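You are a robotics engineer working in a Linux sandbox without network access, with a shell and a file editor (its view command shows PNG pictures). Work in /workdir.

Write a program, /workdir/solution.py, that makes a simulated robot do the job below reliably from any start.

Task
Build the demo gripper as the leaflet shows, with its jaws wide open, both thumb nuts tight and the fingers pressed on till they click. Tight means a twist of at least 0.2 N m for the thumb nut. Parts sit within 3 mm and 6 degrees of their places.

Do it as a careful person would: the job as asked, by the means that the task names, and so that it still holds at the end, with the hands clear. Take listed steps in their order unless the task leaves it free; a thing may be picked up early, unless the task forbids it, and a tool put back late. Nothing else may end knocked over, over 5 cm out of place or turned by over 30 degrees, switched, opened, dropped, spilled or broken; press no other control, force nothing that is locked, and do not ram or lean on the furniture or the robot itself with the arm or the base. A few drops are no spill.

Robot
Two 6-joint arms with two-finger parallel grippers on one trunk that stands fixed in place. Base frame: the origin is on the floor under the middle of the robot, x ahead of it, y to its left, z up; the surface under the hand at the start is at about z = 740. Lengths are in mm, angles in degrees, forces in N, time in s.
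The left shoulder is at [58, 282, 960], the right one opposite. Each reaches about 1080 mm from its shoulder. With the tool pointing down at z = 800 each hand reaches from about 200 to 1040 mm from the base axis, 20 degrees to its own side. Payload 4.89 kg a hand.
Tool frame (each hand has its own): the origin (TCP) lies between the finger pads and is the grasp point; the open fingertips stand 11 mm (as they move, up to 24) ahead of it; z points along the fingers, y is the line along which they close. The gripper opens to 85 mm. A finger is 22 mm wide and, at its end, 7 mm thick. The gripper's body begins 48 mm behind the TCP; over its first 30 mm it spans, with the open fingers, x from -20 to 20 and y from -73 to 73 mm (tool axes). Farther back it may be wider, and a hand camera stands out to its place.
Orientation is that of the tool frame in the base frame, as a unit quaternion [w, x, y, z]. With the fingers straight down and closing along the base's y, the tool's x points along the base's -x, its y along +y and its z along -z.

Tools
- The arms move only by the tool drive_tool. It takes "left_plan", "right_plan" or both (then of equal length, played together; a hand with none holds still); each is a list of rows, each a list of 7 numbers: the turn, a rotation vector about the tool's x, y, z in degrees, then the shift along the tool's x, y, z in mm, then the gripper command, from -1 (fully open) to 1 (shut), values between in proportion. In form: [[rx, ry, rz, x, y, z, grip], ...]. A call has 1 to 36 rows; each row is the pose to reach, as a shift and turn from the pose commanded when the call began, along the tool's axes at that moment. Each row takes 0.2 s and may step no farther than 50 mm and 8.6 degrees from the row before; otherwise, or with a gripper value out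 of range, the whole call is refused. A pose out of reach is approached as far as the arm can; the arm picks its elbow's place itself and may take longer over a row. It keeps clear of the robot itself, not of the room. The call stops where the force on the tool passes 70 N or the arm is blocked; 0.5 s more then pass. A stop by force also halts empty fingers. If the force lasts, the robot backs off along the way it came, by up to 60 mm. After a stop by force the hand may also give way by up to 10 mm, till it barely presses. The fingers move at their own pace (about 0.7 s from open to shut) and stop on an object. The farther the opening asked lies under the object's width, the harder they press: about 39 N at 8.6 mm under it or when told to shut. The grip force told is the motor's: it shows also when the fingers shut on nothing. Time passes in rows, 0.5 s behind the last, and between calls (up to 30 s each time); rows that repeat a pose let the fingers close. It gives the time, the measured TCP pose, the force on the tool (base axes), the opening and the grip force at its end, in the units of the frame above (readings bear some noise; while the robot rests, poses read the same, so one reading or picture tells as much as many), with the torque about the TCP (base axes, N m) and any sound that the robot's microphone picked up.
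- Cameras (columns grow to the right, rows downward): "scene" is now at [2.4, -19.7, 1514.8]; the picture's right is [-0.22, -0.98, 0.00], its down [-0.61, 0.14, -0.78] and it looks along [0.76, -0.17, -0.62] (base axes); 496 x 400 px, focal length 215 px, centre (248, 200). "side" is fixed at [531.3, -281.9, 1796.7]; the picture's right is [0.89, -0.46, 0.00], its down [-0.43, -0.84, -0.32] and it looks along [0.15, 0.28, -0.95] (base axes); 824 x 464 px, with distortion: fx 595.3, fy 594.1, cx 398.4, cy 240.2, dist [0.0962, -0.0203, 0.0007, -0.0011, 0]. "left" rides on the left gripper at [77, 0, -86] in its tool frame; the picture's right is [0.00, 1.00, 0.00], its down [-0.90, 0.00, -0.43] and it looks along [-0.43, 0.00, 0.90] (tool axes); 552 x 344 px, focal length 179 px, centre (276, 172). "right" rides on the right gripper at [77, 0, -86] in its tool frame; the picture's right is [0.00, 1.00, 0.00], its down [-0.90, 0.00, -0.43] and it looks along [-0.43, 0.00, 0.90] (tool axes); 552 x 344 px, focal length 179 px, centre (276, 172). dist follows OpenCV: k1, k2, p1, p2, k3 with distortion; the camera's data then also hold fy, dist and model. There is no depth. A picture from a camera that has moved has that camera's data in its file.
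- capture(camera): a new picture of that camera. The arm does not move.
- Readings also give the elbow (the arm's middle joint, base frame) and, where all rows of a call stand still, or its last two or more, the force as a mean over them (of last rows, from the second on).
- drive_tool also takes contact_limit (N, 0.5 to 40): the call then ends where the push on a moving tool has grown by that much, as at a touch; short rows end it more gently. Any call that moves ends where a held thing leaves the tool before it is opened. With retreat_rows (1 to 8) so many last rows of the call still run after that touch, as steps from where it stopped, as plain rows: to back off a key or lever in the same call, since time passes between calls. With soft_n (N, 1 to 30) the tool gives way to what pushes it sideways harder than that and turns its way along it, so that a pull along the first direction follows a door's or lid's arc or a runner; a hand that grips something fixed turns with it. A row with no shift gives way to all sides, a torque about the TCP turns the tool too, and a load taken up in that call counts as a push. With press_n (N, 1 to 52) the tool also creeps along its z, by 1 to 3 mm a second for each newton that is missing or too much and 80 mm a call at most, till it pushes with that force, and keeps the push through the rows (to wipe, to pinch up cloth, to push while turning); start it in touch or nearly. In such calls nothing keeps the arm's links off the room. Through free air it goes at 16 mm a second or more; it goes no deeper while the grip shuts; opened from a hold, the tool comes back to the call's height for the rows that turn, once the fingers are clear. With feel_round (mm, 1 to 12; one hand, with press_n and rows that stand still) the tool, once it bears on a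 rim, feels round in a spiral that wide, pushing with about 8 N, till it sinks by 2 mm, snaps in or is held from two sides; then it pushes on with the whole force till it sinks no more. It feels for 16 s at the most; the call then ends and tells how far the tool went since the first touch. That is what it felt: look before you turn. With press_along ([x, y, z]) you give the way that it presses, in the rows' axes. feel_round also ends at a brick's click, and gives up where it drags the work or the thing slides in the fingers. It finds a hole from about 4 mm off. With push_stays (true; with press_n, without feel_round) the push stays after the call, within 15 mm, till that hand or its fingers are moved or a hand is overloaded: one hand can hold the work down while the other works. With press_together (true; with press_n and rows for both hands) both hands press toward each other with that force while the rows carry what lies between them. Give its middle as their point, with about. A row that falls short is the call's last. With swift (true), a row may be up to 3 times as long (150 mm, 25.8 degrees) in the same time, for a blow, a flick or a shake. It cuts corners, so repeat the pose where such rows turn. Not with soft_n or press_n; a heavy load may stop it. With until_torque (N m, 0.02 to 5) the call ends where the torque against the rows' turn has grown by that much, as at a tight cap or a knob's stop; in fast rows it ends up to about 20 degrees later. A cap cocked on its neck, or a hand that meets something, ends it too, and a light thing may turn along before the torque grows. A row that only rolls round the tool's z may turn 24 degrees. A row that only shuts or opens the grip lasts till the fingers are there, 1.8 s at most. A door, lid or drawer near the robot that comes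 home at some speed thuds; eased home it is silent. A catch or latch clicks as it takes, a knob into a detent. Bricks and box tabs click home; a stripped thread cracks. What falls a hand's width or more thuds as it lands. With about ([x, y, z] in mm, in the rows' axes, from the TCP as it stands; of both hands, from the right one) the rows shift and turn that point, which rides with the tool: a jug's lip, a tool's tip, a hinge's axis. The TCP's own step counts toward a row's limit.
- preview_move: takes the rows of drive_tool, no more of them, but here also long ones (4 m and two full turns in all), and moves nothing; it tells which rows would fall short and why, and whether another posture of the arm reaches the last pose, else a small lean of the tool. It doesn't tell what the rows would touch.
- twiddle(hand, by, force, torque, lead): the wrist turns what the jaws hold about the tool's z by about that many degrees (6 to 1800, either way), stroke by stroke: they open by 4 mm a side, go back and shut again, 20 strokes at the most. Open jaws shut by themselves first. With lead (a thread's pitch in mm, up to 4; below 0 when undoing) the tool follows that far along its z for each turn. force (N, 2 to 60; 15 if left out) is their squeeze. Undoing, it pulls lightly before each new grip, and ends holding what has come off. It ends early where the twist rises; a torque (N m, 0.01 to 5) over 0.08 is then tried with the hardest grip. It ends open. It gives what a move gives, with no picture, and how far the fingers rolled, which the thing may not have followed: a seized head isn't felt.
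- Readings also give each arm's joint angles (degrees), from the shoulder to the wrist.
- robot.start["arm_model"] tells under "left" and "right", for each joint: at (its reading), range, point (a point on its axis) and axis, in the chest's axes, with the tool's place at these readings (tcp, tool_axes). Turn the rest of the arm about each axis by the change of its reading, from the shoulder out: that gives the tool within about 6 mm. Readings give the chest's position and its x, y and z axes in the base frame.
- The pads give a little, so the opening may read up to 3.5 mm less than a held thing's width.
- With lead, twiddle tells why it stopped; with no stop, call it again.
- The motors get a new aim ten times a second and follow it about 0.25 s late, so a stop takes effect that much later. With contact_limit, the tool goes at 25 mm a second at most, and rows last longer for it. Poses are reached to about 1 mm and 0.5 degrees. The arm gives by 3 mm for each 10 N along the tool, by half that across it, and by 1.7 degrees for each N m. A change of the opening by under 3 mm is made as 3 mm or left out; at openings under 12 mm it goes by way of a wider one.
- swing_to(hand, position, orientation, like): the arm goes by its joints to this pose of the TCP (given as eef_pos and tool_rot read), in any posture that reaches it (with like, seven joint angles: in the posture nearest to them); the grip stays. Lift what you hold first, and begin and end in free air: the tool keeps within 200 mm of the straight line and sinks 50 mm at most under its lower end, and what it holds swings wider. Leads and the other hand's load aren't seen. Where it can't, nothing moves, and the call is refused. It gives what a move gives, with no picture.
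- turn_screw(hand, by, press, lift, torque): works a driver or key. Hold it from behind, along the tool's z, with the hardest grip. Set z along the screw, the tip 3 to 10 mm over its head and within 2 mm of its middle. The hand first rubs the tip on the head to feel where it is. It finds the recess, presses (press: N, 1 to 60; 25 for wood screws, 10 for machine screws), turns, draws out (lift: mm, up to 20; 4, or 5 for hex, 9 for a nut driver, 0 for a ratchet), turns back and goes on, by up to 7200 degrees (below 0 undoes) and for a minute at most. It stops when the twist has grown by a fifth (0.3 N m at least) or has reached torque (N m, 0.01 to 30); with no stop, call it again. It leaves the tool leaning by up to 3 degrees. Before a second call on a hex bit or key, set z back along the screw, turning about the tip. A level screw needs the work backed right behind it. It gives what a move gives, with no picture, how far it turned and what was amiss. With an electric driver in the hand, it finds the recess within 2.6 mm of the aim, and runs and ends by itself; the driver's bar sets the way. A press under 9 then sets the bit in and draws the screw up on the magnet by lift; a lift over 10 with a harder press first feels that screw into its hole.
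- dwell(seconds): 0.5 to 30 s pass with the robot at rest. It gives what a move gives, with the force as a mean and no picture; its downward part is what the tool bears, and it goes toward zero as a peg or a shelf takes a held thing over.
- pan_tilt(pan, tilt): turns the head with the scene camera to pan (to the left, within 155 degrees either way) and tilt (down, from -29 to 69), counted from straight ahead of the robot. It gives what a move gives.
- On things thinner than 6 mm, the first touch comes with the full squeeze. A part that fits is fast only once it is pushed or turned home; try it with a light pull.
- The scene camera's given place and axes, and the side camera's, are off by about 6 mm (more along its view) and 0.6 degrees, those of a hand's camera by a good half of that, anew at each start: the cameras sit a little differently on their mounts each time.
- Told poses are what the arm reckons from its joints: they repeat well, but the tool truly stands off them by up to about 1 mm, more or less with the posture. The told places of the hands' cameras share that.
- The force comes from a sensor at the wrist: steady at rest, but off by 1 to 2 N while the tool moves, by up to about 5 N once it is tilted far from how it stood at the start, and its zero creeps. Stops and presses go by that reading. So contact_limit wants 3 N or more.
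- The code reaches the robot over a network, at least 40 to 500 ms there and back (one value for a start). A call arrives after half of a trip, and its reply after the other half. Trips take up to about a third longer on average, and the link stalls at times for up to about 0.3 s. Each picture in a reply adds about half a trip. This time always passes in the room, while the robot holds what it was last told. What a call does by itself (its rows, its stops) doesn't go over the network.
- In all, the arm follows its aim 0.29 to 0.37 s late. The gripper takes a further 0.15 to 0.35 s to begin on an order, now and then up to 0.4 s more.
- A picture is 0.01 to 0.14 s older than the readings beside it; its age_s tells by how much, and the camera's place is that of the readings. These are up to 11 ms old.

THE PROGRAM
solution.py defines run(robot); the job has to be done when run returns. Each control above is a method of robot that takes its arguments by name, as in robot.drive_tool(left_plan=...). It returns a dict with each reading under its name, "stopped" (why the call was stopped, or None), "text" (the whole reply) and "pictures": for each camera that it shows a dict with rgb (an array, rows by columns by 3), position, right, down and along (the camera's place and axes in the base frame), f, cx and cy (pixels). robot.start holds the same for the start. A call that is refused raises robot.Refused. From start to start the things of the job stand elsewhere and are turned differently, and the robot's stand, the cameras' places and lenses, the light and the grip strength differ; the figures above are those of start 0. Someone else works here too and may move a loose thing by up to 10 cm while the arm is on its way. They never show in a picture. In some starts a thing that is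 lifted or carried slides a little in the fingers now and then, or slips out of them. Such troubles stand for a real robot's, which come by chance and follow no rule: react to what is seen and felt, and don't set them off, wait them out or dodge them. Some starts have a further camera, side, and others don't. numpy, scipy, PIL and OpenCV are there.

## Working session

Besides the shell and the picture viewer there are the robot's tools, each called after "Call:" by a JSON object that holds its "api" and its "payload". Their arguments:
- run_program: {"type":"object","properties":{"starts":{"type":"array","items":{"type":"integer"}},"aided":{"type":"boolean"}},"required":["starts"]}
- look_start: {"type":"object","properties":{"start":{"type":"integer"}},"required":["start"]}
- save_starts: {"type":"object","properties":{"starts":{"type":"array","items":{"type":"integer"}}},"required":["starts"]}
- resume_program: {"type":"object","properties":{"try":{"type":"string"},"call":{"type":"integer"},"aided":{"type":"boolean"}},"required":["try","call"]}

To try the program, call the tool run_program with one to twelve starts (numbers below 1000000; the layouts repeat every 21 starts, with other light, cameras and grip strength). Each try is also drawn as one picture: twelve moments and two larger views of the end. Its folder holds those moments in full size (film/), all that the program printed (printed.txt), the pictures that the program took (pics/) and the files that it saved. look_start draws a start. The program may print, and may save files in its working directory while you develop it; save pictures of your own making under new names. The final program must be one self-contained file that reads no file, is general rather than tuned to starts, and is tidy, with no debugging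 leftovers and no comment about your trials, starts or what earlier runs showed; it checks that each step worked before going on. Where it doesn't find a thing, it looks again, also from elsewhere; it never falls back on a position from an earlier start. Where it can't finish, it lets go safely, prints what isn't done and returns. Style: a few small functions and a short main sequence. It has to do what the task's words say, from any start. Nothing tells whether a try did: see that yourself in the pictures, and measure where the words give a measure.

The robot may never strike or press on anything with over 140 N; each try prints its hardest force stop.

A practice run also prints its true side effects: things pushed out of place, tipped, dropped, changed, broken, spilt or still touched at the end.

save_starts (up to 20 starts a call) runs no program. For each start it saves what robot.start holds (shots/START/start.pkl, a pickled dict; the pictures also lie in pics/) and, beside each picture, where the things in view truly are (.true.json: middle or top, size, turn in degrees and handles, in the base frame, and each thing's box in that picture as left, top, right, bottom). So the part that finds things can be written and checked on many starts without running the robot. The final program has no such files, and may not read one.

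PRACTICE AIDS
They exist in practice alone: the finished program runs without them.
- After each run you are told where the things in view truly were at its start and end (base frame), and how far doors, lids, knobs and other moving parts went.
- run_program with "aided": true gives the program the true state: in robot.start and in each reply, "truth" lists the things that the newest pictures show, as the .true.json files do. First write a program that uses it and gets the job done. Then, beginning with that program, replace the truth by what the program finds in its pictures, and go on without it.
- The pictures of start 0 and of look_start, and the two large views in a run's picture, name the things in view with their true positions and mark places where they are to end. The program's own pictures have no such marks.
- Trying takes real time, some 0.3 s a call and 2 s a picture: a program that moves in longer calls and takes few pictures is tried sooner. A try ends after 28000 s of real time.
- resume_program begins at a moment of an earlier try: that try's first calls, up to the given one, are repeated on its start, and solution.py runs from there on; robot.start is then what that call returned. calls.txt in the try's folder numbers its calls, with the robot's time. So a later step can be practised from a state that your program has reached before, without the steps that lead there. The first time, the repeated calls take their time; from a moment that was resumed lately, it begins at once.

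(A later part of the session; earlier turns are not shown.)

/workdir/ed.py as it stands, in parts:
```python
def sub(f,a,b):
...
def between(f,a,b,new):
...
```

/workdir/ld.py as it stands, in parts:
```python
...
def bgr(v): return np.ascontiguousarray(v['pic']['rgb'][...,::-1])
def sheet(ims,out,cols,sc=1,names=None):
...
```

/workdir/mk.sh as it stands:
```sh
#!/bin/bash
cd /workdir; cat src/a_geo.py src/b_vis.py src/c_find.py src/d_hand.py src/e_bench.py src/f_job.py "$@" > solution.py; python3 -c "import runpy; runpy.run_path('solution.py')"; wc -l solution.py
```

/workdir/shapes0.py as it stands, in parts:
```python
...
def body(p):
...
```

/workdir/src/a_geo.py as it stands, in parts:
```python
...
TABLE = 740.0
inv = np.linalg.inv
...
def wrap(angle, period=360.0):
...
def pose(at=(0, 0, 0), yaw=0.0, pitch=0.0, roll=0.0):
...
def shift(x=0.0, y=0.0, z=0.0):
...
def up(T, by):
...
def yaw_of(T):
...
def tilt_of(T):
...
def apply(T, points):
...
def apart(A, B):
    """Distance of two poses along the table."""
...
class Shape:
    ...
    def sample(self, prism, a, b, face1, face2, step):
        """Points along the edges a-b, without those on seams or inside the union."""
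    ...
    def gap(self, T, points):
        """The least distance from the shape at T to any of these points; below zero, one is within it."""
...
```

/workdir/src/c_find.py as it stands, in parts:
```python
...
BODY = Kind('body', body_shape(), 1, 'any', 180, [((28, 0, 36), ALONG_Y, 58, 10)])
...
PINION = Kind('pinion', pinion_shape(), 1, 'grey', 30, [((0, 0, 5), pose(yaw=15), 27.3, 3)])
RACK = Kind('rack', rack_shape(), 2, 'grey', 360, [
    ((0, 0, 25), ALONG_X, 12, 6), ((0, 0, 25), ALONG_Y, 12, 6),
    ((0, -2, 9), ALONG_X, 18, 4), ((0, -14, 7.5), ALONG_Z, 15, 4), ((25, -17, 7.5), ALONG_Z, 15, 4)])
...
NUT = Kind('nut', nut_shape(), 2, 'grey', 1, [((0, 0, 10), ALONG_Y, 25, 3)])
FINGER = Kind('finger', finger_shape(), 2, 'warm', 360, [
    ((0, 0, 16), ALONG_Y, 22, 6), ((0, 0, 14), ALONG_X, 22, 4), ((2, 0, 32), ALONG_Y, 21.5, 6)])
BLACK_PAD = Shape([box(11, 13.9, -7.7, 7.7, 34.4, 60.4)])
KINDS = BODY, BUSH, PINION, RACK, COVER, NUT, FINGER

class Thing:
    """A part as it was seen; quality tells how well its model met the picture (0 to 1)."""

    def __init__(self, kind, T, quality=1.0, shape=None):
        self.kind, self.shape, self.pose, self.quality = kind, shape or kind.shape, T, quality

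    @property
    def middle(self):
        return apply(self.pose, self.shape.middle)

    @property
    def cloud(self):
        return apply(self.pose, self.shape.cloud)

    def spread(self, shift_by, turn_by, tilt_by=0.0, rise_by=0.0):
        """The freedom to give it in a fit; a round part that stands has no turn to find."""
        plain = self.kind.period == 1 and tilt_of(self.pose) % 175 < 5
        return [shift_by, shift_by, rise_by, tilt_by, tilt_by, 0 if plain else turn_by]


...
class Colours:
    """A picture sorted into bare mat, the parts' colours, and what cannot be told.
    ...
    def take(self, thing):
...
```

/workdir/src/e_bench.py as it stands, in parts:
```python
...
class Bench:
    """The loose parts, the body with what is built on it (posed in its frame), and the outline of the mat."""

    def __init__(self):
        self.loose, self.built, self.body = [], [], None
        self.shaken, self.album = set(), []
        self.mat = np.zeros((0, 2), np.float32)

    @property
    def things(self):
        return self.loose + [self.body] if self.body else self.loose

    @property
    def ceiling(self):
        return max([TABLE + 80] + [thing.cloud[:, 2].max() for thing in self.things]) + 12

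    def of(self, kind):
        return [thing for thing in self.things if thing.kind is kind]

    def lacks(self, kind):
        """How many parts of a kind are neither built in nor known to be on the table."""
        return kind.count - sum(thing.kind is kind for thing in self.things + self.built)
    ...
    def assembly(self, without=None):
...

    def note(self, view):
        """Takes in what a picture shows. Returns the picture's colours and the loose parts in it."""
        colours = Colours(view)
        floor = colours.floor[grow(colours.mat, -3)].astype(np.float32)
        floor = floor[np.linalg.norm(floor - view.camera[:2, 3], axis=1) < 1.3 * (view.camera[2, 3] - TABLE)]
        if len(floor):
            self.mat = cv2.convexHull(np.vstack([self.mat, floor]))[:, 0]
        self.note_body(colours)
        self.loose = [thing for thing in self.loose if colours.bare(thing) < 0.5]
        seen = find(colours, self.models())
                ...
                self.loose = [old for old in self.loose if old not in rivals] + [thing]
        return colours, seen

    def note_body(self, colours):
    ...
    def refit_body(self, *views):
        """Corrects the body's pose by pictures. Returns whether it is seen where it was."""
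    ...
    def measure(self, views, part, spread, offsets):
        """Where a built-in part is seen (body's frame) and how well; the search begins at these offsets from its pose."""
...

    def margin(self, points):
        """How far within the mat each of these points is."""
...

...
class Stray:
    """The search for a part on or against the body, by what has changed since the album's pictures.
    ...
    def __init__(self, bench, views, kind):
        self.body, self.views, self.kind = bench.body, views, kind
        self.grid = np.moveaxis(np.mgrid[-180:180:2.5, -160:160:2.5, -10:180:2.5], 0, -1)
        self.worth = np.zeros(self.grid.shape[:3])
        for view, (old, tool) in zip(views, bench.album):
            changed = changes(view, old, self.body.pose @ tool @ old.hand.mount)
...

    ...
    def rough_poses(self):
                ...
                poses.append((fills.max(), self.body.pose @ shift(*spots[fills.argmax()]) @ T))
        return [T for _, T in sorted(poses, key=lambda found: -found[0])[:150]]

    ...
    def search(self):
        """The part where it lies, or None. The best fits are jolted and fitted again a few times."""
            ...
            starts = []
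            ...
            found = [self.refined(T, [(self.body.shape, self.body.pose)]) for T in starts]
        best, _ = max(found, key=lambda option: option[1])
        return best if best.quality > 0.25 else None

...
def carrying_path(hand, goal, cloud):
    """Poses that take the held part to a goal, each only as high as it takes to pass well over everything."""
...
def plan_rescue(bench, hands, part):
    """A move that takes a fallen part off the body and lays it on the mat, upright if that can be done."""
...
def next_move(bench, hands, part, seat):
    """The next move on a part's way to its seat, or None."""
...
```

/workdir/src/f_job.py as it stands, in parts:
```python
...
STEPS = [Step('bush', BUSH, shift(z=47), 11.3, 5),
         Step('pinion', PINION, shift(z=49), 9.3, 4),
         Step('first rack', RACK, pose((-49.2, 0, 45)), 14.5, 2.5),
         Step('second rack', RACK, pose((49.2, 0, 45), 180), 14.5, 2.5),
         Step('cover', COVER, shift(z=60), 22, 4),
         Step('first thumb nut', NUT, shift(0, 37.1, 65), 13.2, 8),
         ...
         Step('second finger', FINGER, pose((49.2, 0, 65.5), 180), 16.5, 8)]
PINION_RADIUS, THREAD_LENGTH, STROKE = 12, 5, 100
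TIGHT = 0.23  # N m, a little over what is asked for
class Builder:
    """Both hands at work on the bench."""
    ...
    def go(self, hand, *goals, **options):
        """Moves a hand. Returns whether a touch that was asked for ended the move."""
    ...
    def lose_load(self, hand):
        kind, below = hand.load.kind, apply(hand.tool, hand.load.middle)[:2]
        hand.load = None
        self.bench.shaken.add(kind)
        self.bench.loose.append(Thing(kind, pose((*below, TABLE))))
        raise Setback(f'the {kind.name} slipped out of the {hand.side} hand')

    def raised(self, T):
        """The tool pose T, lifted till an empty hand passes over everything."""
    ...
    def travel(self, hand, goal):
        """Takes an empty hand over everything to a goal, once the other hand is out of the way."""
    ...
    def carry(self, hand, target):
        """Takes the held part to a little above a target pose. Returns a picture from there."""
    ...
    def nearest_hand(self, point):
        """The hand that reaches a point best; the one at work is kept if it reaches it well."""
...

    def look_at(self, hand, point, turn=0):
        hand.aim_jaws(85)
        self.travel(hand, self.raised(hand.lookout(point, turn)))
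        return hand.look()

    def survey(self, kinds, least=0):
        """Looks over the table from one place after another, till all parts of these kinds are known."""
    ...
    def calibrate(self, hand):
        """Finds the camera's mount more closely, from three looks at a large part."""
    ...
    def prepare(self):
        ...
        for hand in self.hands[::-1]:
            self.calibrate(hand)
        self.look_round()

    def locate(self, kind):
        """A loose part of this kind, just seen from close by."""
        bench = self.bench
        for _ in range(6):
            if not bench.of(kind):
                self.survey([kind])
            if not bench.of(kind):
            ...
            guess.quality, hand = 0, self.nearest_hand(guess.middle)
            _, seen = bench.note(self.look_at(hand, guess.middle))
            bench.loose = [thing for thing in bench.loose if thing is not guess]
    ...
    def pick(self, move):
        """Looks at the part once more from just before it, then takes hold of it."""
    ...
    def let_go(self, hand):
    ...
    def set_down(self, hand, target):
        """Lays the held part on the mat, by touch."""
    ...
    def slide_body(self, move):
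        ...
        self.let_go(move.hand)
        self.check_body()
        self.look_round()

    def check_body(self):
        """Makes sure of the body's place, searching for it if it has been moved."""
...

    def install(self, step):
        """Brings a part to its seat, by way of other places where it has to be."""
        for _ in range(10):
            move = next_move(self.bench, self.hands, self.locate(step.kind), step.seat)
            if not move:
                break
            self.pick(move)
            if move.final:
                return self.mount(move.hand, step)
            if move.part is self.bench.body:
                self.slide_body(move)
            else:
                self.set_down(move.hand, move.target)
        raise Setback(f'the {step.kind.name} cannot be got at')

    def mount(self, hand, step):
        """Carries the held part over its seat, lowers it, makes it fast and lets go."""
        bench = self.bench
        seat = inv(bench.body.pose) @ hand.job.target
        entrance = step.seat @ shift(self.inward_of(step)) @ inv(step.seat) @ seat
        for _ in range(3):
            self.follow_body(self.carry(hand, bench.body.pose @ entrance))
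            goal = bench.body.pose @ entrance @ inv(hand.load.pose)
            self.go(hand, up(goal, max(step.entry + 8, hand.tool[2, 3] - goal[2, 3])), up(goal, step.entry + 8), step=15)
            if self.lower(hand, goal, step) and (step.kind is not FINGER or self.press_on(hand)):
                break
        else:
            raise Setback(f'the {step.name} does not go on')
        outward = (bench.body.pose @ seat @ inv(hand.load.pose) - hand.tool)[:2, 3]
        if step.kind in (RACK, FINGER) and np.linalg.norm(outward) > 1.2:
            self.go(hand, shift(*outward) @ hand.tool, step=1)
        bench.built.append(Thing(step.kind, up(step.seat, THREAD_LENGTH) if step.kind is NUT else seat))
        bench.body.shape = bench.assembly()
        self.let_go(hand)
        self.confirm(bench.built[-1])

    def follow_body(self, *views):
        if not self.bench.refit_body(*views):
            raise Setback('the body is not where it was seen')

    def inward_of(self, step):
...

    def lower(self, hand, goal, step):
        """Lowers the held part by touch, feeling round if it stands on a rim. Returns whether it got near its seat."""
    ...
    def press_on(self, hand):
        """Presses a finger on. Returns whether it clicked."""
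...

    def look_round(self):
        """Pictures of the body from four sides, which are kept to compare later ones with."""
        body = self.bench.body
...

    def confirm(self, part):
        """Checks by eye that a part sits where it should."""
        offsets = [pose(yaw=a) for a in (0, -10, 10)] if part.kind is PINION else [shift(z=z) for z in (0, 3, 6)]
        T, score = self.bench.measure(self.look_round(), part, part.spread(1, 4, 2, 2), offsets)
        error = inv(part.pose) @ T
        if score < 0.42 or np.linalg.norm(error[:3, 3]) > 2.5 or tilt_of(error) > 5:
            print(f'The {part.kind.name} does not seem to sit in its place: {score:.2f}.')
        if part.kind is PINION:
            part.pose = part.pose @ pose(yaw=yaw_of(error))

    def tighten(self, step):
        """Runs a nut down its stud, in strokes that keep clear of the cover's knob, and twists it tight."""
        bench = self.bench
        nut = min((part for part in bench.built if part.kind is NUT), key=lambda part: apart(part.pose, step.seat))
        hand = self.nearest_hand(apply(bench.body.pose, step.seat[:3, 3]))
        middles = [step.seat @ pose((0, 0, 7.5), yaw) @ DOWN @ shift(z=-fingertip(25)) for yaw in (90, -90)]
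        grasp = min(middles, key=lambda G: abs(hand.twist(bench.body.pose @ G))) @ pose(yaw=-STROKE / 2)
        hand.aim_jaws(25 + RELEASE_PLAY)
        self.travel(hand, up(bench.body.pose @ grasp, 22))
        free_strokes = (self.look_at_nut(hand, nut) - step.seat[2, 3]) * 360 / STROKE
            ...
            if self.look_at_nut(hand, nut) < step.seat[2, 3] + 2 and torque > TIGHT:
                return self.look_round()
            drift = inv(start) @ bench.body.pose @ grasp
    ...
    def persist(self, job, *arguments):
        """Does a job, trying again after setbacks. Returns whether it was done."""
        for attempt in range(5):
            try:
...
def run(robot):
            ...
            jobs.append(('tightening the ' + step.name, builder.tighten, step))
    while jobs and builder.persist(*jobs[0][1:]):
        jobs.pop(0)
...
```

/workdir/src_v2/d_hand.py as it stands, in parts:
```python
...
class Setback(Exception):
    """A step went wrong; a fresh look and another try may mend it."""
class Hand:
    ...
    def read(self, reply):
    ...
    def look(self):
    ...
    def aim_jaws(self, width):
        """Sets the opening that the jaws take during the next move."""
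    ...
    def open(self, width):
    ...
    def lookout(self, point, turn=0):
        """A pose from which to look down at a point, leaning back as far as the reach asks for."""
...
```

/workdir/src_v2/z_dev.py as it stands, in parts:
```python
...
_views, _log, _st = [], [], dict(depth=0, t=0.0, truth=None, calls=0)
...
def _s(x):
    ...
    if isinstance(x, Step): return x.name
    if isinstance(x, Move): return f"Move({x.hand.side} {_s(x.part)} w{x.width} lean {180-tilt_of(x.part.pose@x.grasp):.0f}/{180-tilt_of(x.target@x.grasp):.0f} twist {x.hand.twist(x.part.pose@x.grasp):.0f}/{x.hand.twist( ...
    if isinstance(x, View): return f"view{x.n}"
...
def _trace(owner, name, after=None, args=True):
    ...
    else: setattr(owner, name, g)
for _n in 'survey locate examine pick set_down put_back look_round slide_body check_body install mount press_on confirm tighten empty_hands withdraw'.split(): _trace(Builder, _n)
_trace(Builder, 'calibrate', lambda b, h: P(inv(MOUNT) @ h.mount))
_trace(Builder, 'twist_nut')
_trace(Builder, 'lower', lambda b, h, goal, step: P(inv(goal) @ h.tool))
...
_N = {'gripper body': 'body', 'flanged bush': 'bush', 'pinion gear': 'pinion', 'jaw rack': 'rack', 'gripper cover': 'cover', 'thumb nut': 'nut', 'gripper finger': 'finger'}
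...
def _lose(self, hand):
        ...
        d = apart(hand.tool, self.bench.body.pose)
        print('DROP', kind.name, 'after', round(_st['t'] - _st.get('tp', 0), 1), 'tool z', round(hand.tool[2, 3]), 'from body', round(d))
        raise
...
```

```bash
cd /workdir && cat > e3.py <<'E'
from ed import *
# bench
between('e_bench.py','    """The loose parts, the body','    @property\n    def things','''    """The loose parts, the body with what is built on it (posed in its frame), and the outline of the mat.

    shaken holds the kinds of which a part may have fallen over, and dropped the kind of a
    part that may lie on the body. The album holds views of the body in good order, and
    inward tells how far from its outer end the next rack or finger has to go on.
    """

    def __init__(self):
        self.loose, self.built, self.body = [], [], None
        self.shaken, self.dropped, self.album, self.inward = set(), None, [], 0.0
        self.mat = np.zeros((0, 2), np.float32)

''')
sub('e_bench.py','''    def note(self, view):
        """Takes in what a picture shows. Returns the picture's colours and the loose parts in it."""
        colours = Colours(view)
''','''    def note(self, view, stray=None):
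        """Takes in what a picture shows, beside a part known to lie on the body. Returns the loose parts in it."""
        colours = Colours(view)
        if stray:
            colours.take(stray)
''')
sub('e_bench.py',"        return colours, seen\n","        return seen\n")
sub('f_job.py',"_, seen = bench.note(","seen = bench.note(")
sub('e_bench.py','''    def margin(self, points):''','''    def keep_album(self, views):
        """Keeps views of the body to compare later ones with, and reads from them how its gears stand."""
        self.album = [(view, inv(self.body.pose) @ view.tool) for view in views]
        gear = next((part for part in self.built[::-1] if part.kind in (PINION, RACK, FINGER)), None)
        if gear and gear.kind is PINION:
            gear.pose, _ = self.measure(views, gear, [0, 0, 0, 0, 0, 4], [pose(yaw=a) for a in (0, -10, 10)])
            turn = wrap(yaw_of(gear.pose), 30)
            self.inward = max(0, PINION_RADIUS * np.radians(turn + 30 * (turn < -4.5)))
        elif gear:
            T, _ = self.measure(views, gear, [3, 0, 0, 0, 0, 0], [shift(x) for x in range(0, 24, 3)])
            self.inward = max(0, (inv(gear.pose) @ T)[0, 3])

    def margin(self, points):''')
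sub('f_job.py',"PINION_RADIUS, THREAD_LENGTH, STROKE = 12, 5, 100","THREAD_LENGTH, STROKE = 5, 100")
sub('c_find.py',"KINDS = BODY,","PINION_RADIUS = 12\nKINDS = BODY,")
sub('e_bench.py','''        self.body, self.views, self.kind = bench.body, views, kind
''','''        self.body, self.views, self.kind = bench.body, [copy(view) for view in views], kind
''')
sub('e_bench.py',"in zip(views, bench.album):","in zip(self.views, bench.album):")
sub('e_bench.py',"return [T for _, T in sorted(poses, key=lambda found: -found[0])[:150]]","return [T for fill, T in sorted(poses, key=lambda found: -found[0])[:150] if fill > 0.15]")
sub('e_bench.py','''        best, _ = max(found, key=lambda option: option[1])
        return best if best.quality > 0.25 else None''','''        best, _ = max(found, key=lambda option: option[1], default=(None, 0))
        return best if best and best.quality > 0.25 and best.shape.gap(best.pose, self.body.cloud) < 10 else None''')
# job
sub('f_job.py','''        hand.load = None
        self.bench.shaken.add(kind)
        self.bench.loose.append(Thing(kind, pose((*below, TABLE))))
''','''        hand.load, self.bench.dropped = None, kind
        self.bench.shaken.add(kind)
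        self.bench.loose.append(Thing(kind, pose((*below, TABLE)), 0))
''')
sub('f_job.py','''    def look_at(self, hand, point, turn=0):
        hand.aim_jaws(85)
        self.travel(hand, self.raised(hand.lookout(point, turn)))
        return hand.look()
''','''    def look_from(self, hand, T):
        hand.aim_jaws(85)
        self.travel(hand, T)
        return hand.look()

    def look_at(self, hand, point, turn=0):
        return self.look_from(hand, self.raised(hand.lookout(point, turn)))

    def look_round(self):
        """Views of the body from four sides."""
        middle = self.bench.body.middle
        hand = self.nearest_hand(middle)
        views = [self.look_at(hand, middle, turn) for turn in (-135, -45, 45, 135)]
        self.follow_body(*views)
        return views

    def follow_body(self, *views):
        if not self.bench.refit_body(*views):
            raise Setback('the body is not where it was seen')

    def search_body(self):
        """The dropped part, if it has landed on or against the body."""
        bench = self.bench
        views = [self.look_from(old.hand, bench.body.pose @ tool) for old, tool in bench.album]
        self.follow_body(*views)
        stray = Stray(bench, views, bench.dropped).search()
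        bench.loose = [thing for thing in bench.loose if thing.quality > 0.5 or apart(thing.pose, bench.body.pose) > 140]
        for view in views:
            bench.note(view, stray)
        if stray:
            stray.quality = 0
            bench.loose.append(stray)
        else:
            bench.dropped = None
            bench.keep_album(views)
        return stray
''')
sub('f_job.py','''            hand.aim_jaws(85)
            self.travel(hand, T)
            view = hand.look()
            if hand.mount''','''            view = self.look_from(hand, T)
            if hand.mount''')
sub('f_job.py','''            self.calibrate(hand)
        self.look_round()''','''            self.calibrate(hand)
        self.bench.keep_album(self.look_round())''')
sub('f_job.py','''        self.check_body()
        self.look_round()
''','''        self.check_body()
        self.bench.keep_album(self.look_round())
''')
sub('f_job.py','''        for _ in range(6):
            if not bench.of(kind):
                self.survey([kind])''','''        for attempt in range(6):
            if attempt == 2:
                bench.shaken.add(kind)
            if not bench.of(kind):
                self.survey([kind])''')
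between('f_job.py','    def install(self','    def lower(','''    def install(self, step):
        """Brings a part to its seat, by way of other places where it has to be, and checks it there."""
        bench = self.bench
        for _ in range(14):
            if len(bench.built) > STEPS.index(step):
                return self.confirm(bench.built[-1])
            if stray := bench.dropped and self.search_body():
                move = plan_rescue(bench, self.hands, stray)
            else:
                entrance = step.seat @ shift(bench.inward * (step.kind in (RACK, FINGER)))
                move = next_move(bench, self.hands, self.locate(step.kind), entrance)
            if not move:
                break
            self.pick(move)
            if move.final:
                self.mount(move.hand, step)
            elif move.part is bench.body:
                self.slide_body(move)
            else:
                self.set_down(move.hand, move.target)
        raise Setback(f'the {step.kind.name} cannot be got at')

    def mount(self, hand, step):
        """Carries the held part over its seat, lowers it, makes it fast, draws a jaw outward and lets go."""
        bench, load = self.bench, hand.load
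        entrance = inv(bench.body.pose) @ hand.job.target
        for _ in range(3):
            self.follow_body(self.carry(hand, bench.body.pose @ entrance))
            goal = bench.body.pose @ entrance @ inv(load.pose)
            self.go(hand, up(goal, max(step.entry + 8, hand.tool[2, 3] - goal[2, 3])), up(goal, step.entry + 8), step=15)
            if self.lower(hand, goal, step) and (step.kind is not FINGER or self.press_on(hand)):
                break
        else:
            raise Setback(f'the {step.name} does not go on')
        hand.load = None
        bench.built.append(Thing(step.kind, up(step.seat, THREAD_LENGTH * (step.kind is NUT))))
        bench.body.shape = bench.assembly()
        outward = (bench.body.pose @ step.seat @ inv(load.pose) - hand.tool)[:2, 3]
        if step.kind in (RACK, FINGER) and np.linalg.norm(outward) > 1.2:
            self.go(hand, shift(*outward) @ hand.tool, step=1)
        self.let_go(hand)

''')
between('f_job.py','''    def look_round(self):
        """Pictures''','    def tighten(','''    def confirm(self, part):
        """Checks by eye that a part sits where it should; for a finger, its click has told that."""
        bench, views = self.bench, self.look_round()
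        offsets = [pose(yaw=a) for a in (0, -10, 10)] if part.kind is PINION else [shift(z=z) for z in (0, 3, 6)]
        T, score = bench.measure(views, part, part.spread(1, 4, 2, 2), offsets)
        error = inv(part.pose) @ T
        if part.kind is not FINGER and (score < 0.42 or np.linalg.norm(error[:3, 3]) > 2.5 or tilt_of(error) > 5):
            bench.built.remove(part)
            bench.body.shape, bench.dropped = bench.assembly(), part.kind
            bench.shaken.add(part.kind)
            raise Setback(f'the {part.kind.name} does not sit in its place')
        bench.keep_album(views)

    def check_jaws(self):
        self.bench.keep_album(self.look_round())
        if self.bench.inward > 2.5:
            raise Setback('the jaws are not wide open')

''')
sub('f_job.py',"return self.look_round()","return bench.keep_album(self.look_round())")
sub('f_job.py',"for attempt in range(5):","for attempt in range(8):")
sub('f_job.py','''    while jobs and''','''    jobs.append(('opening the jaws wide', builder.check_jaws))
    while jobs and''')
sub('z_dev.py',"put_back look_round","put_back search_body look_round")
sub('z_dev.py',"_trace(Builder, 'twist_nut')","_trace(Builder, 'twist_nut'); _trace(Bench, 'keep_album', lambda b, v: f'inward {b.inward:.1f}', args=False); _trace(Stray, 'search', lambda s: '', args=False); _trace(globals(), 'plan_rescue', args=False)")
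sub('z_dev.py',"w{x.width} lean","w{x.width}+{x.play} lean")
E
python3 e3.py; ./mk.sh src/z_dev.py
python3 - <<'E'
import re,glob,numpy as np,collections
S=collections.defaultdict(list)
for f in sorted(glob.glob('/workdir/runs/01[456]*/log.txt')):
    L=open(f).read().split('\n')
    for i,l in enumerate(L):
        m=re.search(r'confirm \. <(\w+) \[(\S+) (\S+) (\S+)\]',l)
        if m:
            for j in range(i,min(i+25,len(L)-1)):
                if L[j].strip().endswith('measure'):
                    r=re.search(r'\(\[(\S+) (\S+) (\S+)\] r\[\s*(\S+)\s+(\S+)\s+(\S+?)\s*\], (\S+)\)',L[j+1]); x=np.array(r.groups(),float)
                    from scipy.spatial.transform import Rotation as R
                    t=np.degrees(np.arccos(R.from_rotvec(x[3:6],degrees=True).as_matrix()[2,2]))
                    S[m.group(1)].append((x[6],np.linalg.norm(x[:3]-np.array(m.groups()[1:],float)),t)); break
for k,v in S.items():
    v=np.array(v); print(k,len(v),'score',np.sort(v[:,0])[:4],'err',np.sort(v[:,1])[-4:].round(1),'tilt',np.sort(v[:,2])[-4:].round(1))
E
```

```text
1675 solution.py
bush 17 score [0.48 0.55 0.56 0.57] err [0.9 1.  1.  1. ] tilt [2.3 2.3 2.7 3.7]
pinion 13 score [0.6  0.65 0.66 0.66] err [0.5 0.5 1.  1. ] tilt [0.7 0.8 0.8 1.1]
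rack 20 score [0.57 0.6  0.63 0.63] err [0.9 1.  1.  1. ] tilt [1.  1.2 1.4 1.5]
cover 8 score [0.7  0.76 0.78 0.78] err [0.3 0.3 0.5 0.6] tilt [0.2 0.3 0.4 0.4]
nut 15 score [0.7  0.72 0.73 0.74] err [0.8 0.9 0.9 1. ] tilt [1.1 1.2 1.3 1.5]
finger 12 score [0.6  0.62 0.63 0.64] err [0.8 0.9 1.4 1.4] tilt [0.4 0.4 0.4 0.5]
```

```bash
cd /workdir && cat > src/y_drop.py <<'E'

# dev: drop parts on purpose near the body
import random as _rnd
_carry0 = Builder.carry
def _carry(self, hand, target):
    if 'k' not in _st:
        _rnd.seed(int(np.asarray(self.robot.start['pictures']['left']['rgb']).sum())); _st['k'] = _rnd.sample(range(9), 4)
    n = len(self.bench.built)
    if not hand.job.final or n not in _st['k']: return _carry0(self, hand, target)
    _st['k'].remove(n)
    goal = target @ inv(hand.load.pose); path = carrying_path(hand, goal, self.bench.cloud()); kind = hand.load.kind
    poses = [T for A, B in zip((hand.tool, *path), path) for T in hand.between(A, B, 40)]
    d = _rnd.uniform(0, 60); i = next(i for i, T in enumerate(poses) if apart(T, goal) <= d + 1e-6)
    poses[i] = shift(_rnd.uniform(-4, 4), _rnd.uniform(-4, 4)) @ poses[i]
    hand.move(*poses[:i + 1]); hand.open(hand.width + 6)
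    self.lose_load(hand)
Builder.carry = _carry
Builder.tighten = lambda self, step: None
E
cat >> src/z_dev.py <<'E'
_search0 = Builder.search_body
def _search(self):
    kind, first, album = self.bench.dropped, len(_views), self.bench.album
    try:
        r = _search0(self); return r
    finally:
        B = self.bench.body.pose
        for v, (old, _) in zip(_views[first:], album): v['tag'] = ('drop', kind.name, old.n)
        c = {tuple(t['centre']): t for v in _views[first:] for t in v['truth'] or [] if _N.get(t['name']) == kind.name}
        known = [apply(B @ p.pose, p.shape.middle) for p in self.bench.built if p.kind is kind]
        c = [(apply(inv(B), t['centre']).round().astype(int).tolist(), t['tilt']) for t in c.values() if all(np.linalg.norm(t['centre'] - m) > 3 for m in known)]
        r = locals().get('r')
        print(' search', kind.name, 'v', first, 'true', [x for x in c if np.hypot(*x[0][:2]) < 150], 'found', r and (apply(inv(B), r.middle).round().astype(int).tolist(), round(tilt_of(r.pose))))
Builder.search_body = _search
E
sed -i "s/^        print('DROP'/        L('DROP'/" src/z_dev.py
./mk.sh src/z_dev.py src/y_drop.py
```

```text
1707 solution.py
```

Call:
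{"api": "run_program", "payload": {"starts": [75,76,77,78,79,80], "aided": true}}

```text
start 75: the program ran to its end; ended at 1792 s after 623 calls; force stops 0; side effects: none; picture: runs/017_start75/film.png
truly, at the start (base frame, mm): gripper body middle [901.0, 104.0, 779.0], turned 152.0 degrees; flanged bush middle [729.0, 191.0, 746.0], turned 18.0 degrees; pinion gear middle [720.0, -126.0, 745.0], turned 87.0 degrees; jaw rack middle [672.0, 95.0, 759.0], turned -5.0 degrees; jaw rack middle [875.0, -18.0, 759.0], turned 177.0 degrees; gripper cover middle [839.0, 283.0, 750.0], turned -153.0 degrees; thumb nut middle [771.0, -168.0, 747.0], turned -138.0 degrees; gripper finger middle [743.0, -52.0, 771.0], turned -73.0 degrees; thumb nut middle [695.0, 42.0, 747.0], turned 170.0 degrees; gripper finger middle [703.0, -230.0, 771.0], turned 118.0 degrees
truly, at the end (base frame, mm): gripper body middle [835.0, 122.0, 779.0], turned 152.0 degrees; flanged bush middle [836.0, 121.0, 792.0], turned 20.0 degrees; pinion gear middle [835.0, 122.0, 793.0], turned 123.0 degrees; jaw rack middle [860.0, 117.0, 802.0], turned 152.0 degrees; jaw rack middle [811.0, 127.0, 802.0], turned -28.0 degrees; gripper cover middle [835.0, 122.0, 809.0], turned 152.0 degrees; thumb nut middle [853.0, 154.0, 818.0], turned -56.0 degrees; gripper finger middle [794.0, 144.0, 836.0], turned -28.0 degrees; thumb nut middle [818.0, 89.0, 818.0], turned -161.0 degrees; gripper finger middle [878.0, 99.0, 836.0], turned 152.0 degrees
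Setback: the rack slipped out of the left hand
 search rack v 43 true [([-24, -6, 73], 9), ([-100, 107, 19], 0)] found ([-24, -7, 74], 9)
 search rack v 50 true [([-100, 106, 19], 0)] found None
Setback: the rack slipped out of the left hand
 search rack v 79 true [] found None
Setback: the rack has slid too far between the pads
Setback: the nut slipped out of the left hand
 search nut v 140 true [([5, 0, 87], 0)] found ([4, -1, 87], 1)
 search nut v 147 true [([65, 127, 8], 0)] found None
Setback: the finger slipped out of the left hand
 search finger v 200 true [([36, 22, 95], 0)] found ([36, 21, 96], 0)
 search finger v 207 true [] found None
The gripper is built.
robot time 1791.5 calls 623 picks 24 cpu 418

start 76: the program ran to its end; ended at 1656 s after 535 calls; force stops 0; side effects: none; picture: runs/017_start76/film.png
truly, at the start (base frame, mm): gripper body middle [915.0, -68.0, 779.0], turned -118.0 degrees; flanged bush middle [724.0, 129.0, 746.0], turned 141.0 degrees; pinion gear middle [724.0, 394.0, 745.0], turned -148.0 degrees; jaw rack middle [623.0, 148.0, 759.0], turned -106.0 degrees; jaw rack middle [771.0, -32.0, 759.0], turned 47.0 degrees; gripper cover middle [790.0, 251.0, 750.0], turned 94.0 degrees; thumb nut middle [646.0, -240.0, 747.0], turned 25.0 degrees; gripper finger middle [628.0, -89.0, 771.0], turned -58.0 degrees; thumb nut middle [647.0, -187.0, 747.0], turned 74.0 degrees; gripper finger middle [849.0, -190.0, 771.0], turned 171.0 degrees
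truly, at the end (base frame, mm): gripper body middle [846.0, -122.0, 779.0], turned -119.0 degrees; flanged bush middle [846.0, -121.0, 792.0], turned 130.0 degrees; pinion gear middle [846.0, -122.0, 793.0], turned 154.0 degrees; jaw rack middle [851.0, -97.0, 802.0], turned -119.0 degrees; jaw rack middle [841.0, -145.0, 802.0], turned 61.0 degrees; gripper cover middle [846.0, -122.0, 809.0], turned 61.0 degrees; thumb nut middle [814.0, -104.0, 818.0], turned 41.0 degrees; gripper finger middle [865.0, -114.0, 823.0], turned 167.0 degrees; thumb nut middle [879.0, -139.0, 818.0], turned 119.0 degrees; gripper finger middle [824.0, -163.0, 836.0], turned 62.0 degrees
Setback: the rack slipped out of the right hand
 search rack v 56 true [([-98, 83, 19], 0)] found ([-96, 84, 19], 1)
 search rack v 63 true [] found None
Setback: the rack slipped out of the right hand
 search rack v 85 true [([24, 10, 72], 11)] found ([25, 11, 72], 11)
 search rack v 92 true [([-7, 138, 19], 0)] found None
Setback: the nut slipped out of the right hand
 search nut v 123 true [([-54, 100, 10], 41)] found None
Setback: the finger slipped out of the right hand
 search finger v 168 true [([14, -15, 83], 81)] found ([16, -14, 84], 81)
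Setback: the finger cannot be got at
 search finger v 173 true [([14, -15, 83], 81)] found ([16, -14, 84], 81)
Setback: the finger cannot be got at
 search finger v 178 true [([14, -15, 83], 81)] found ([15, -14, 84], 81)
Setback: the finger cannot be got at
 search finger v 183 true [([14, -14, 83], 81)] found ([16, -14, 84], 81)
Setback: the finger cannot be got at
 search finger v 188 true [([15, -15, 83], 81)] found ([16, -14, 84], 81)
Setback: the finger cannot be got at
 search finger v 193 true [([14, -14, 83], 81)] found ([15, -14, 84], 81)
Setback: the finger cannot be got at
 search finger v 198 true [([14, -15, 83], 81)] found ([15, -14, 84], 81)
Setback: the finger cannot be got at
Not done: fitting the second finger, opening the jaws wide
robot time 1656.0 calls 535 picks 19 cpu 684

start 77: the program ran to its end; ended at 1453 s after 450 calls; force stops 0; side effects: none; picture: runs/017_start77/film.png
truly, at the start (base frame, mm): gripper body middle [802.0, -146.0, 779.0], turned 38.0 degrees; flanged bush middle [627.0, 98.0, 746.0], turned 143.0 degrees; pinion gear middle [683.0, 249.0, 745.0], turned 173.0 degrees; jaw rack middle [704.0, 349.0, 759.0], turned -157.0 degrees; jaw rack middle [721.0, 56.0, 759.0], turned 15.0 degrees; gripper cover middle [937.0, 224.0, 750.0], turned 178.0 degrees; thumb nut middle [655.0, -232.0, 747.0], turned -34.0 degrees; gripper finger middle [815.0, -341.0, 771.0], turned -134.0 degrees; thumb nut middle [772.0, -19.0, 747.0], turned 67.0 degrees; gripper finger middle [935.0, -9.0, 771.0], turned 18.0 degrees
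truly, at the end (base frame, mm): gripper body middle [802.0, -146.0, 779.0], turned 38.0 degrees; flanged bush middle [803.0, -146.0, 792.0], turned 102.0 degrees; pinion gear middle [802.0, -146.0, 793.0], turned 99.0 degrees; jaw rack middle [788.0, -166.0, 802.0], turned 38.0 degrees; jaw rack middle [817.0, -126.0, 802.0], turned -142.0 degrees; gripper cover middle [796.0, -131.0, 830.0], turned -146.0 degrees; thumb nut middle [655.0, -232.0, 747.0], turned -34.0 degrees; gripper finger middle [815.0, -341.0, 771.0], turned -134.0 degrees; thumb nut middle [772.0, -19.0, 747.0], turned 67.0 degrees; gripper finger middle [935.0, -9.0, 771.0], turned 18.0 degrees
Setback: the bush slipped out of the right hand
 search bush v 20 true [] found None
Setback: the rack slipped out of the right hand
 search rack v 55 true [([-19, -4, 65], 4)] found ([-19, -3, 66], 5)
Setback: the rack has slid too far between the pads
 search rack v 63 true [] found None
Setback: the cover slipped out of the right hand
 search cover v 103 true [([4, 15, 90], 3)] found None
Setback: the body is not where it was seen
 search cover v 114 true [([4, 15, 90], 3)] found None
Setback: the body is not where it was seen
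 search cover v 125 true [([4, 15, 90], 3)] found None
Setback: the body is not where it was seen
 search cover v 136 true [([4, 15, 90], 3)] found None
Setback: the body is not where it was seen
 search cover v 147 true [([4, 15, 90], 3)] found None
Setback: the body is not where it was seen
 search cover v 158 true [([4, 15, 90], 3)] found None
Setback: the body is not where it was seen
 search cover v 169 true [([4, 15, 90], 3)] found None
Setback: the body is not where it was seen
Not done: fitting the cover, fitting the first thumb nut, tightening the first thumb nut, fitting the second thumb nut, tightening the second thumb nut, fitting the first finger, fitting the second finger, opening the jaws wide
robot time 1453.0 calls 450 picks 11 cpu 378

start 78: the program ran to its end; ended at 2038 s after 852 calls; force stops 1, the hardest at 100 N; side effects: none; picture: runs/017_start78/film.png
truly, at the start (base frame, mm): gripper body middle [798.0, -79.0, 779.0], turned -13.0 degrees; flanged bush middle [703.0, 97.0, 746.0], turned -59.0 degrees; pinion gear middle [727.0, 394.0, 745.0], turned 106.0 degrees; jaw rack middle [730.0, 259.0, 759.0], turned 3.0 degrees; jaw rack middle [646.0, 282.0, 759.0], turned 79.0 degrees; gripper cover middle [955.0, 342.0, 750.0], turned 174.0 degrees; thumb nut middle [638.0, -112.0, 747.0], turned -158.0 degrees; gripper finger middle [609.0, -185.0, 771.0], turned -129.0 degrees; thumb nut middle [675.0, -280.0, 747.0], turned -20.0 degrees; gripper finger middle [943.0, 20.0, 771.0], turned -20.0 degrees
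truly, at the end (base frame, mm): gripper body middle [724.0, -50.0, 779.0], turned 14.0 degrees; flanged bush middle [724.0, -50.0, 792.0], turned -33.0 degrees; pinion gear middle [724.0, -50.0, 793.0], turned -166.0 degrees; jaw rack middle [745.0, -37.0, 802.0], turned -166.0 degrees; jaw rack middle [702.0, -62.0, 802.0], turned 13.0 degrees; gripper cover middle [724.0, -50.0, 809.0], turned -166.0 degrees; thumb nut middle [733.0, -86.0, 818.0], turned -114.0 degrees; gripper finger middle [609.0, -185.0, 771.0], turned -129.0 degrees; thumb nut middle [715.0, -14.0, 818.0], turned -15.0 degrees; gripper finger middle [943.0, 20.0, 771.0], turned -20.0 degrees
Setback: the bush is no longer where it was seen
Setback: the bush slipped out of the right hand
 search bush v 23 true [([-2, 1, 61], 26)] found ([-2, 0, 61], 26)
 search bush v 30 true [([28, 134, 6], 0)] found None
Setback: the pinion slipped out of the left hand
 search pinion v 49 true [([14, -15, 54], 11)] found ([14, -17, 54], 12)
 search pinion v 56 true [] found None
Setback: the cover slipped out of the left hand
 search cover v 96 true [] found None
Setback: the nut slipped out of the right hand
 search nut v 124 true [([0, -36, 78], 0)] found ([0, -37, 78], 1)
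Setback: the right hand was stopped: stopped in row 2 (right hand): the force on the tool passed its limit at 100 N (the readings are from after the stop); the commanded pose is now the measured one
Setback: the nut slipped out of the right hand
 search nut v 137 true [([0, -35, 78], 0)] found None
Setback: no nut was found
Setback: no nut was found
Setback: no nut was found
Setback: no nut was found
Setback: no nut was found
Not done: fitting the second thumb nut, tightening the second thumb nut, fitting the first finger, fitting the second finger, opening the jaws wide
robot time 2037.5 calls 852 picks 15 cpu 268

start 79: the program ran to its end; ended at 1422 s after 634 calls; force stops 0; side effects: gripper nut0 on the floor; picture: runs/017_start79/film.png
truly, at the start (base frame, mm): gripper body middle [857.0, 12.0, 779.0], turned -2.0 degrees; flanged bush middle [695.0, 88.0, 746.0], turned -93.0 degrees; pinion gear middle [818.0, 317.0, 745.0], turned 57.0 degrees; jaw rack middle [701.0, 213.0, 759.0], turned 168.0 degrees; jaw rack middle [868.0, 134.0, 759.0], turned -94.0 degrees; gripper cover middle [1002.0, 203.0, 750.0], turned -87.0 degrees; thumb nut middle [682.0, -223.0, 747.0], turned 154.0 degrees; gripper finger middle [810.0, -146.0, 771.0], turned -134.0 degrees; thumb nut middle [981.0, -49.0, 747.0], turned 18.0 degrees; gripper finger middle [676.0, -57.0, 771.0], turned -135.0 degrees
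truly, at the end (base frame, mm): gripper body middle [800.0, 30.0, 779.0], turned -1.0 degrees; flanged bush middle [800.0, 30.0, 792.0], turned -90.0 degrees; pinion gear middle [800.0, 30.0, 793.0], turned -29.0 degrees; jaw rack middle [823.0, 37.0, 802.0], turned 179.0 degrees; jaw rack middle [776.0, 24.0, 802.0], turned -1.0 degrees; gripper cover middle [800.0, 30.0, 809.0], turned 178.0 degrees; thumb nut middle [583.0, -2441.0, 13.0], turned 178.0 degrees; gripper finger middle [810.0, -146.0, 771.0], turned -134.0 degrees; thumb nut middle [801.0, 67.0, 818.0], turned 53.0 degrees; gripper finger middle [676.0, -57.0, 771.0], turned -135.0 degrees
Setback: the pinion slipped out of the left hand
 search pinion v 35 true [([2, 36, 64], 0)] found ([3, 35, 65], 2)
 search pinion v 42 true [([-63, 108, 5], 0)] found None
Setback: the rack is no longer where it was seen
Setback: the nut slipped out of the left hand
 search nut v 98 true [([-4, 65, 7], 0)] found ([-4, 65, 8], 2)
 search nut v 105 true [] found None
Setback: the nut slipped out of the right hand
 search nut v 127 true [] found None
Setback: no nut was found
Setback: no nut was found
Setback: no nut was found
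Setback: no nut was found
Setback: no nut was found
Setback: no nut was found
Setback: no nut was found
Not done: fitting the second thumb nut, tightening the second thumb nut, fitting the first finger, fitting the second finger, opening the jaws wide
robot time 1422.5 calls 634 picks 14 cpu 225

start 80: the program ran to its end; ended at 1502 s after 532 calls; force stops 0; side effects: none; picture: runs/017_start80/film.png
truly, at the start (base frame, mm): gripper body middle [755.0, -12.0, 779.0], turned 77.0 degrees; flanged bush middle [785.0, 181.0, 746.0], turned -27.0 degrees; pinion gear middle [621.0, 65.0, 745.0], turned 71.0 degrees; jaw rack middle [741.0, 266.0, 759.0], turned -99.0 degrees; jaw rack middle [625.0, 185.0, 759.0], turned -60.0 degrees; gripper cover middle [901.0, 276.0, 750.0], turned 76.0 degrees; thumb nut middle [630.0, 12.0, 747.0], turned 51.0 degrees; gripper finger middle [928.0, 170.0, 771.0], turned -80.0 degrees; thumb nut middle [872.0, -130.0, 747.0], turned -18.0 degrees; gripper finger middle [814.0, -132.0, 771.0], turned -39.0 degrees
truly, at the end (base frame, mm): gripper body middle [755.0, -12.0, 779.0], turned 77.0 degrees; flanged bush middle [755.0, -12.0, 792.0], turned -41.0 degrees; pinion gear middle [755.0, -12.0, 793.0], turned 45.0 degrees; jaw rack middle [754.0, 13.0, 802.0], turned -103.0 degrees; jaw rack middle [756.0, -37.0, 802.0], turned 77.0 degrees; gripper cover middle [755.0, -12.0, 809.0], turned 76.0 degrees; thumb nut middle [791.0, -21.0, 818.0], turned 50.0 degrees; gripper finger middle [744.0, -58.0, 836.0], turned 77.0 degrees; thumb nut middle [719.0, -4.0, 818.0], turned -106.0 degrees; gripper finger middle [767.0, 34.0, 836.0], turned -103.0 degrees
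Setback: the pinion is no longer where it was seen
Setback: the cover slipped out of the left hand
 search cover v 56 true [([27, -4, 86], 16)] found ([27, -5, 87], 16)
 search cover v 63 true [] found None
Setback: the nut slipped out of the right hand
 search nut v 82 true [([-6, 127, 7], 0), ([-27, 11, 77], 90)] found ([-27, 11, 78], 91)
 search nut v 89 true [([-7, 128, 7], 0), ([-140, 44, 13], 90)] found None
Setback: the nut slipped out of the right hand
 search nut v 118 true [([-1, -26, 77], 24)] found ([-1, -25, 77], 24)
 search nut v 125 true [([-142, 40, 8], 0)] found None
Setback: the finger slipped out of the right hand
 search finger v 144 true [] found None
The gripper is built.
robot time 1502.3 calls 532 picks 20 cpu 337
```

```bash
cd /workdir && cat > dr1.py <<'E'
import sys
from ld import *
ims=[];names=[]
for a in sys.argv[1:]:
    r,i=a.split(':'); V=views(r)
    for k in range(int(i),int(i)+4):
        ims.append(bgr(V[k])[50:230,166:386]); names.append(f"{r} {k}")
sheet(ims,'v/s.png',4,2,names)
E
python3 dr1.py 017_start76:168 017_start77:103; grep -n -A22 'look view103' runs/017_start77/log.txt | cut -c1-200; grep -n -B12 -A3 'passed its limit' runs/017_start78/log.txt | cut -c1-220 | head -30; grep -h 'inward' runs/017*/log.txt | awk '{print $NF}' | tr '\n' ' '
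```

```text
480: 848.0 #291     look view103 r [802.5 -144.9 896.3] r[158.8  84.6  -0.1] TRUE cover [796.0, -131.0, 830.0] y-146.0 t3
481- 852.9 #293     look view104 r [801.4 -145.0 896.3] r[ 53.8 171.6   0.1] TRUE cover [796.0, -131.0, 830.0] y-146.0 t3
482- 857.9 #295     look view105 r [802.3 -145.2 896.4] r[-84.5 158.8   0.4] TRUE cover [796.0, -131.0, 830.0] y-146.0 t3
483- 862.9 #297     look view106 r [802.6 -145.7 895.5] r[171.7 -53.1   0.1] TRUE cover [796.0, -131.0, 830.0] y-146.0 t3
484- 862.9 #297     refit_body . view103 view104 view105 view106
485- 862.9 #297       -> False <body [802.1 -145.4 740.0] r[ 0.   0.  37.8] q0.37> (12.6s)
486- 862.9 #297     !! SETBACK the body is not where it was seen
487- 862.9 #297 empty_hands .
488- 862.9 #297 check_body .
489- 881.6 #299   look view107 r [801.7 -144.8 895.6] r[  16.9 -179.2   -0.1] TRUE cover [796.0, -131.0, 830.0] y-146.0 t3
490- 881.6 #299   note
491- 881.6 #299     refit_body . view107
492- 881.6 #299       -> False <body [802.1 -145.4 740.0] r[ 0.   0.  37.8] q0.35> (3.3s)
493- 881.6 #299     -> (<finger [815.5 -339.9 740.0] r[  -0.   -0. -134.] q0.76>, <nut [772.5 -17.9 740.0] r[0. 0. 0.] q0.85>)  (4.7s)
494- 881.6 #299   survey . ()
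495- 895.8 #302     look view108 l [759.9 398.4 930.0] r[127.3 127.1   0.1] TRUE cover [796.0, -131.0, 830.0] y-146.0 t3
496- 895.8 #302     note
497- 895.8 #302       -> ()  
498- 899.5 #304     look view109 l [758.8 220.0 930.4] r[127.3 127.1   0.1] TRUE cover [796.0, -131.0, 830.0] y-146.0 t3
499- 899.5 #304     note
500- 899.5 #304       -> (<nut [773.4 -20.6 740.0] r[0. 0. 0.] q0.81>)  
501- 903.2 #306     look view110 l [760.0 40.3 929.3] r[-127.2 -127.1    0.5] TRUE cover [796.0, -131.0, 830.0] y-146.0 t3
502- 903.2 #306     note
636- 885.4 #359         -> True <body [798.0 -78.1 740.0] r[  0.    0.  167.1] q0.71> 
637- 885.4 #359       -> (<finger [941.7 21.8 740.0] r[  0.    0.  -20.2] q0.63>, <finger [608.5 -182.4 740.0] r[  -0.   -0. -128.] q0.31>)  
638- 885.4 #359     -> <nut [806.3 -41.4 810.3] r[  1.    1.1 -90.3] q0.00>  (28.4s)
639- 885.4 #359   plan_rescue
640- 885.4 #359     -> Move(right <nut [806.3 -41.4 810.3] r[  1.    1.1 -90.3] q0.00> w25+14 lean 1/0 twist 12/-5 G[0.0 -0.0 31.0] r[-155.9   90.     0. ] -> [680.0 20.0 740.0] r[  -0.   -0. -100.] False)  
641- 885.4 #359   pick . Move(right <nut [806.3 -41.4 810.3] r[  1.    1.1 -90.3] q0.00> w25+14 lean 1/0 twist 12/-5 G[0.0 -0.0 31.0] r[-155.9   90.     0. ] -> [680.0 20.0 740.0] r[  -0.   -0. -100.] False)
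642- 919.6 #361     look view128 r [806.1 -42.9 885.8] r[-46.1 173.6   2. ] 
643- 919.6 #361     prefit [-0.1 -0.2 -0.0] r[ 0. -0.  0.] 0.8
644- 923.6 #363      . drive r {'contact_limit': 8} at [806.1, -42.7, 839.7] F [0.1, -0.2, 0.1] M [0.01, 0.01, 0.0] w 39.2 g 0.0  
645- 925.2 #365     look view129 r [806.2 -42.4 841.1] r[-46.1 173.6   2. ] 
646- 925.2 #365     prefit [0.2 -0.0 0.0] r[ 0. -0.  0.] 0.69
647- 925.2 #365   set_down . right [680.0 20.0 740.0] r[  -0.   -0. -100.]
648: 929.6 #367      . drive r {} at [692.9, 16.7, 829.4] F [2.1, -4.4, -5.3] M [0.33, 0.25, -0.06] w 24.0 g 42.7 stopped in row 2 (right hand): the force on the tool passed its limit at 100 N (the readings are from afte
649: 929.6 #367     !! SETBACK the right hand was stopped: stopped in row 2 (right hand): the force on the tool passed its limit at 100 N (the readings are from after the stop); the commanded pose is now the measured one
650- 929.6 #367 empty_hands .
651- 929.6 #367   put_back . right
652- 931.1 #368      . drive r {} at [680.0, 21.5, 881.8] F [0.1, 0.4, 0.5] M [-0.06, 0.0, 0.0] w 0.0 g 31.8 stopped in row 3 (right hand): the held thing left the tool; the commanded pose is now the measured one {'stops
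0.0 0.0 0.0 0.2 3.3 0.0 0.0 0.0 0.0 0.1 0.1 0.0 0.0 0.0 0.3 0.4 0.0 0.0 0.0 0.1 0.1 0.2 1.5 0.1 0.0 0.0 0.0 0.0 0.8 0.0 0.0 0.0 0.1 5.1 0.2 0.1 0.0 0.0 0.0 0.0 0.0 0.0 0.1 0.1 0.2 0.2 0.5 0.5 0.0 0.0 0.0 0.0 0.1 0.3 1.2 0.8 0.9 0.6 1.0 0.0 0.0 0.0 0.0 0.0 0.0 0.1 0.7 0.2 0.4 0.4 0.2 0.0 0.1 0.1 
```

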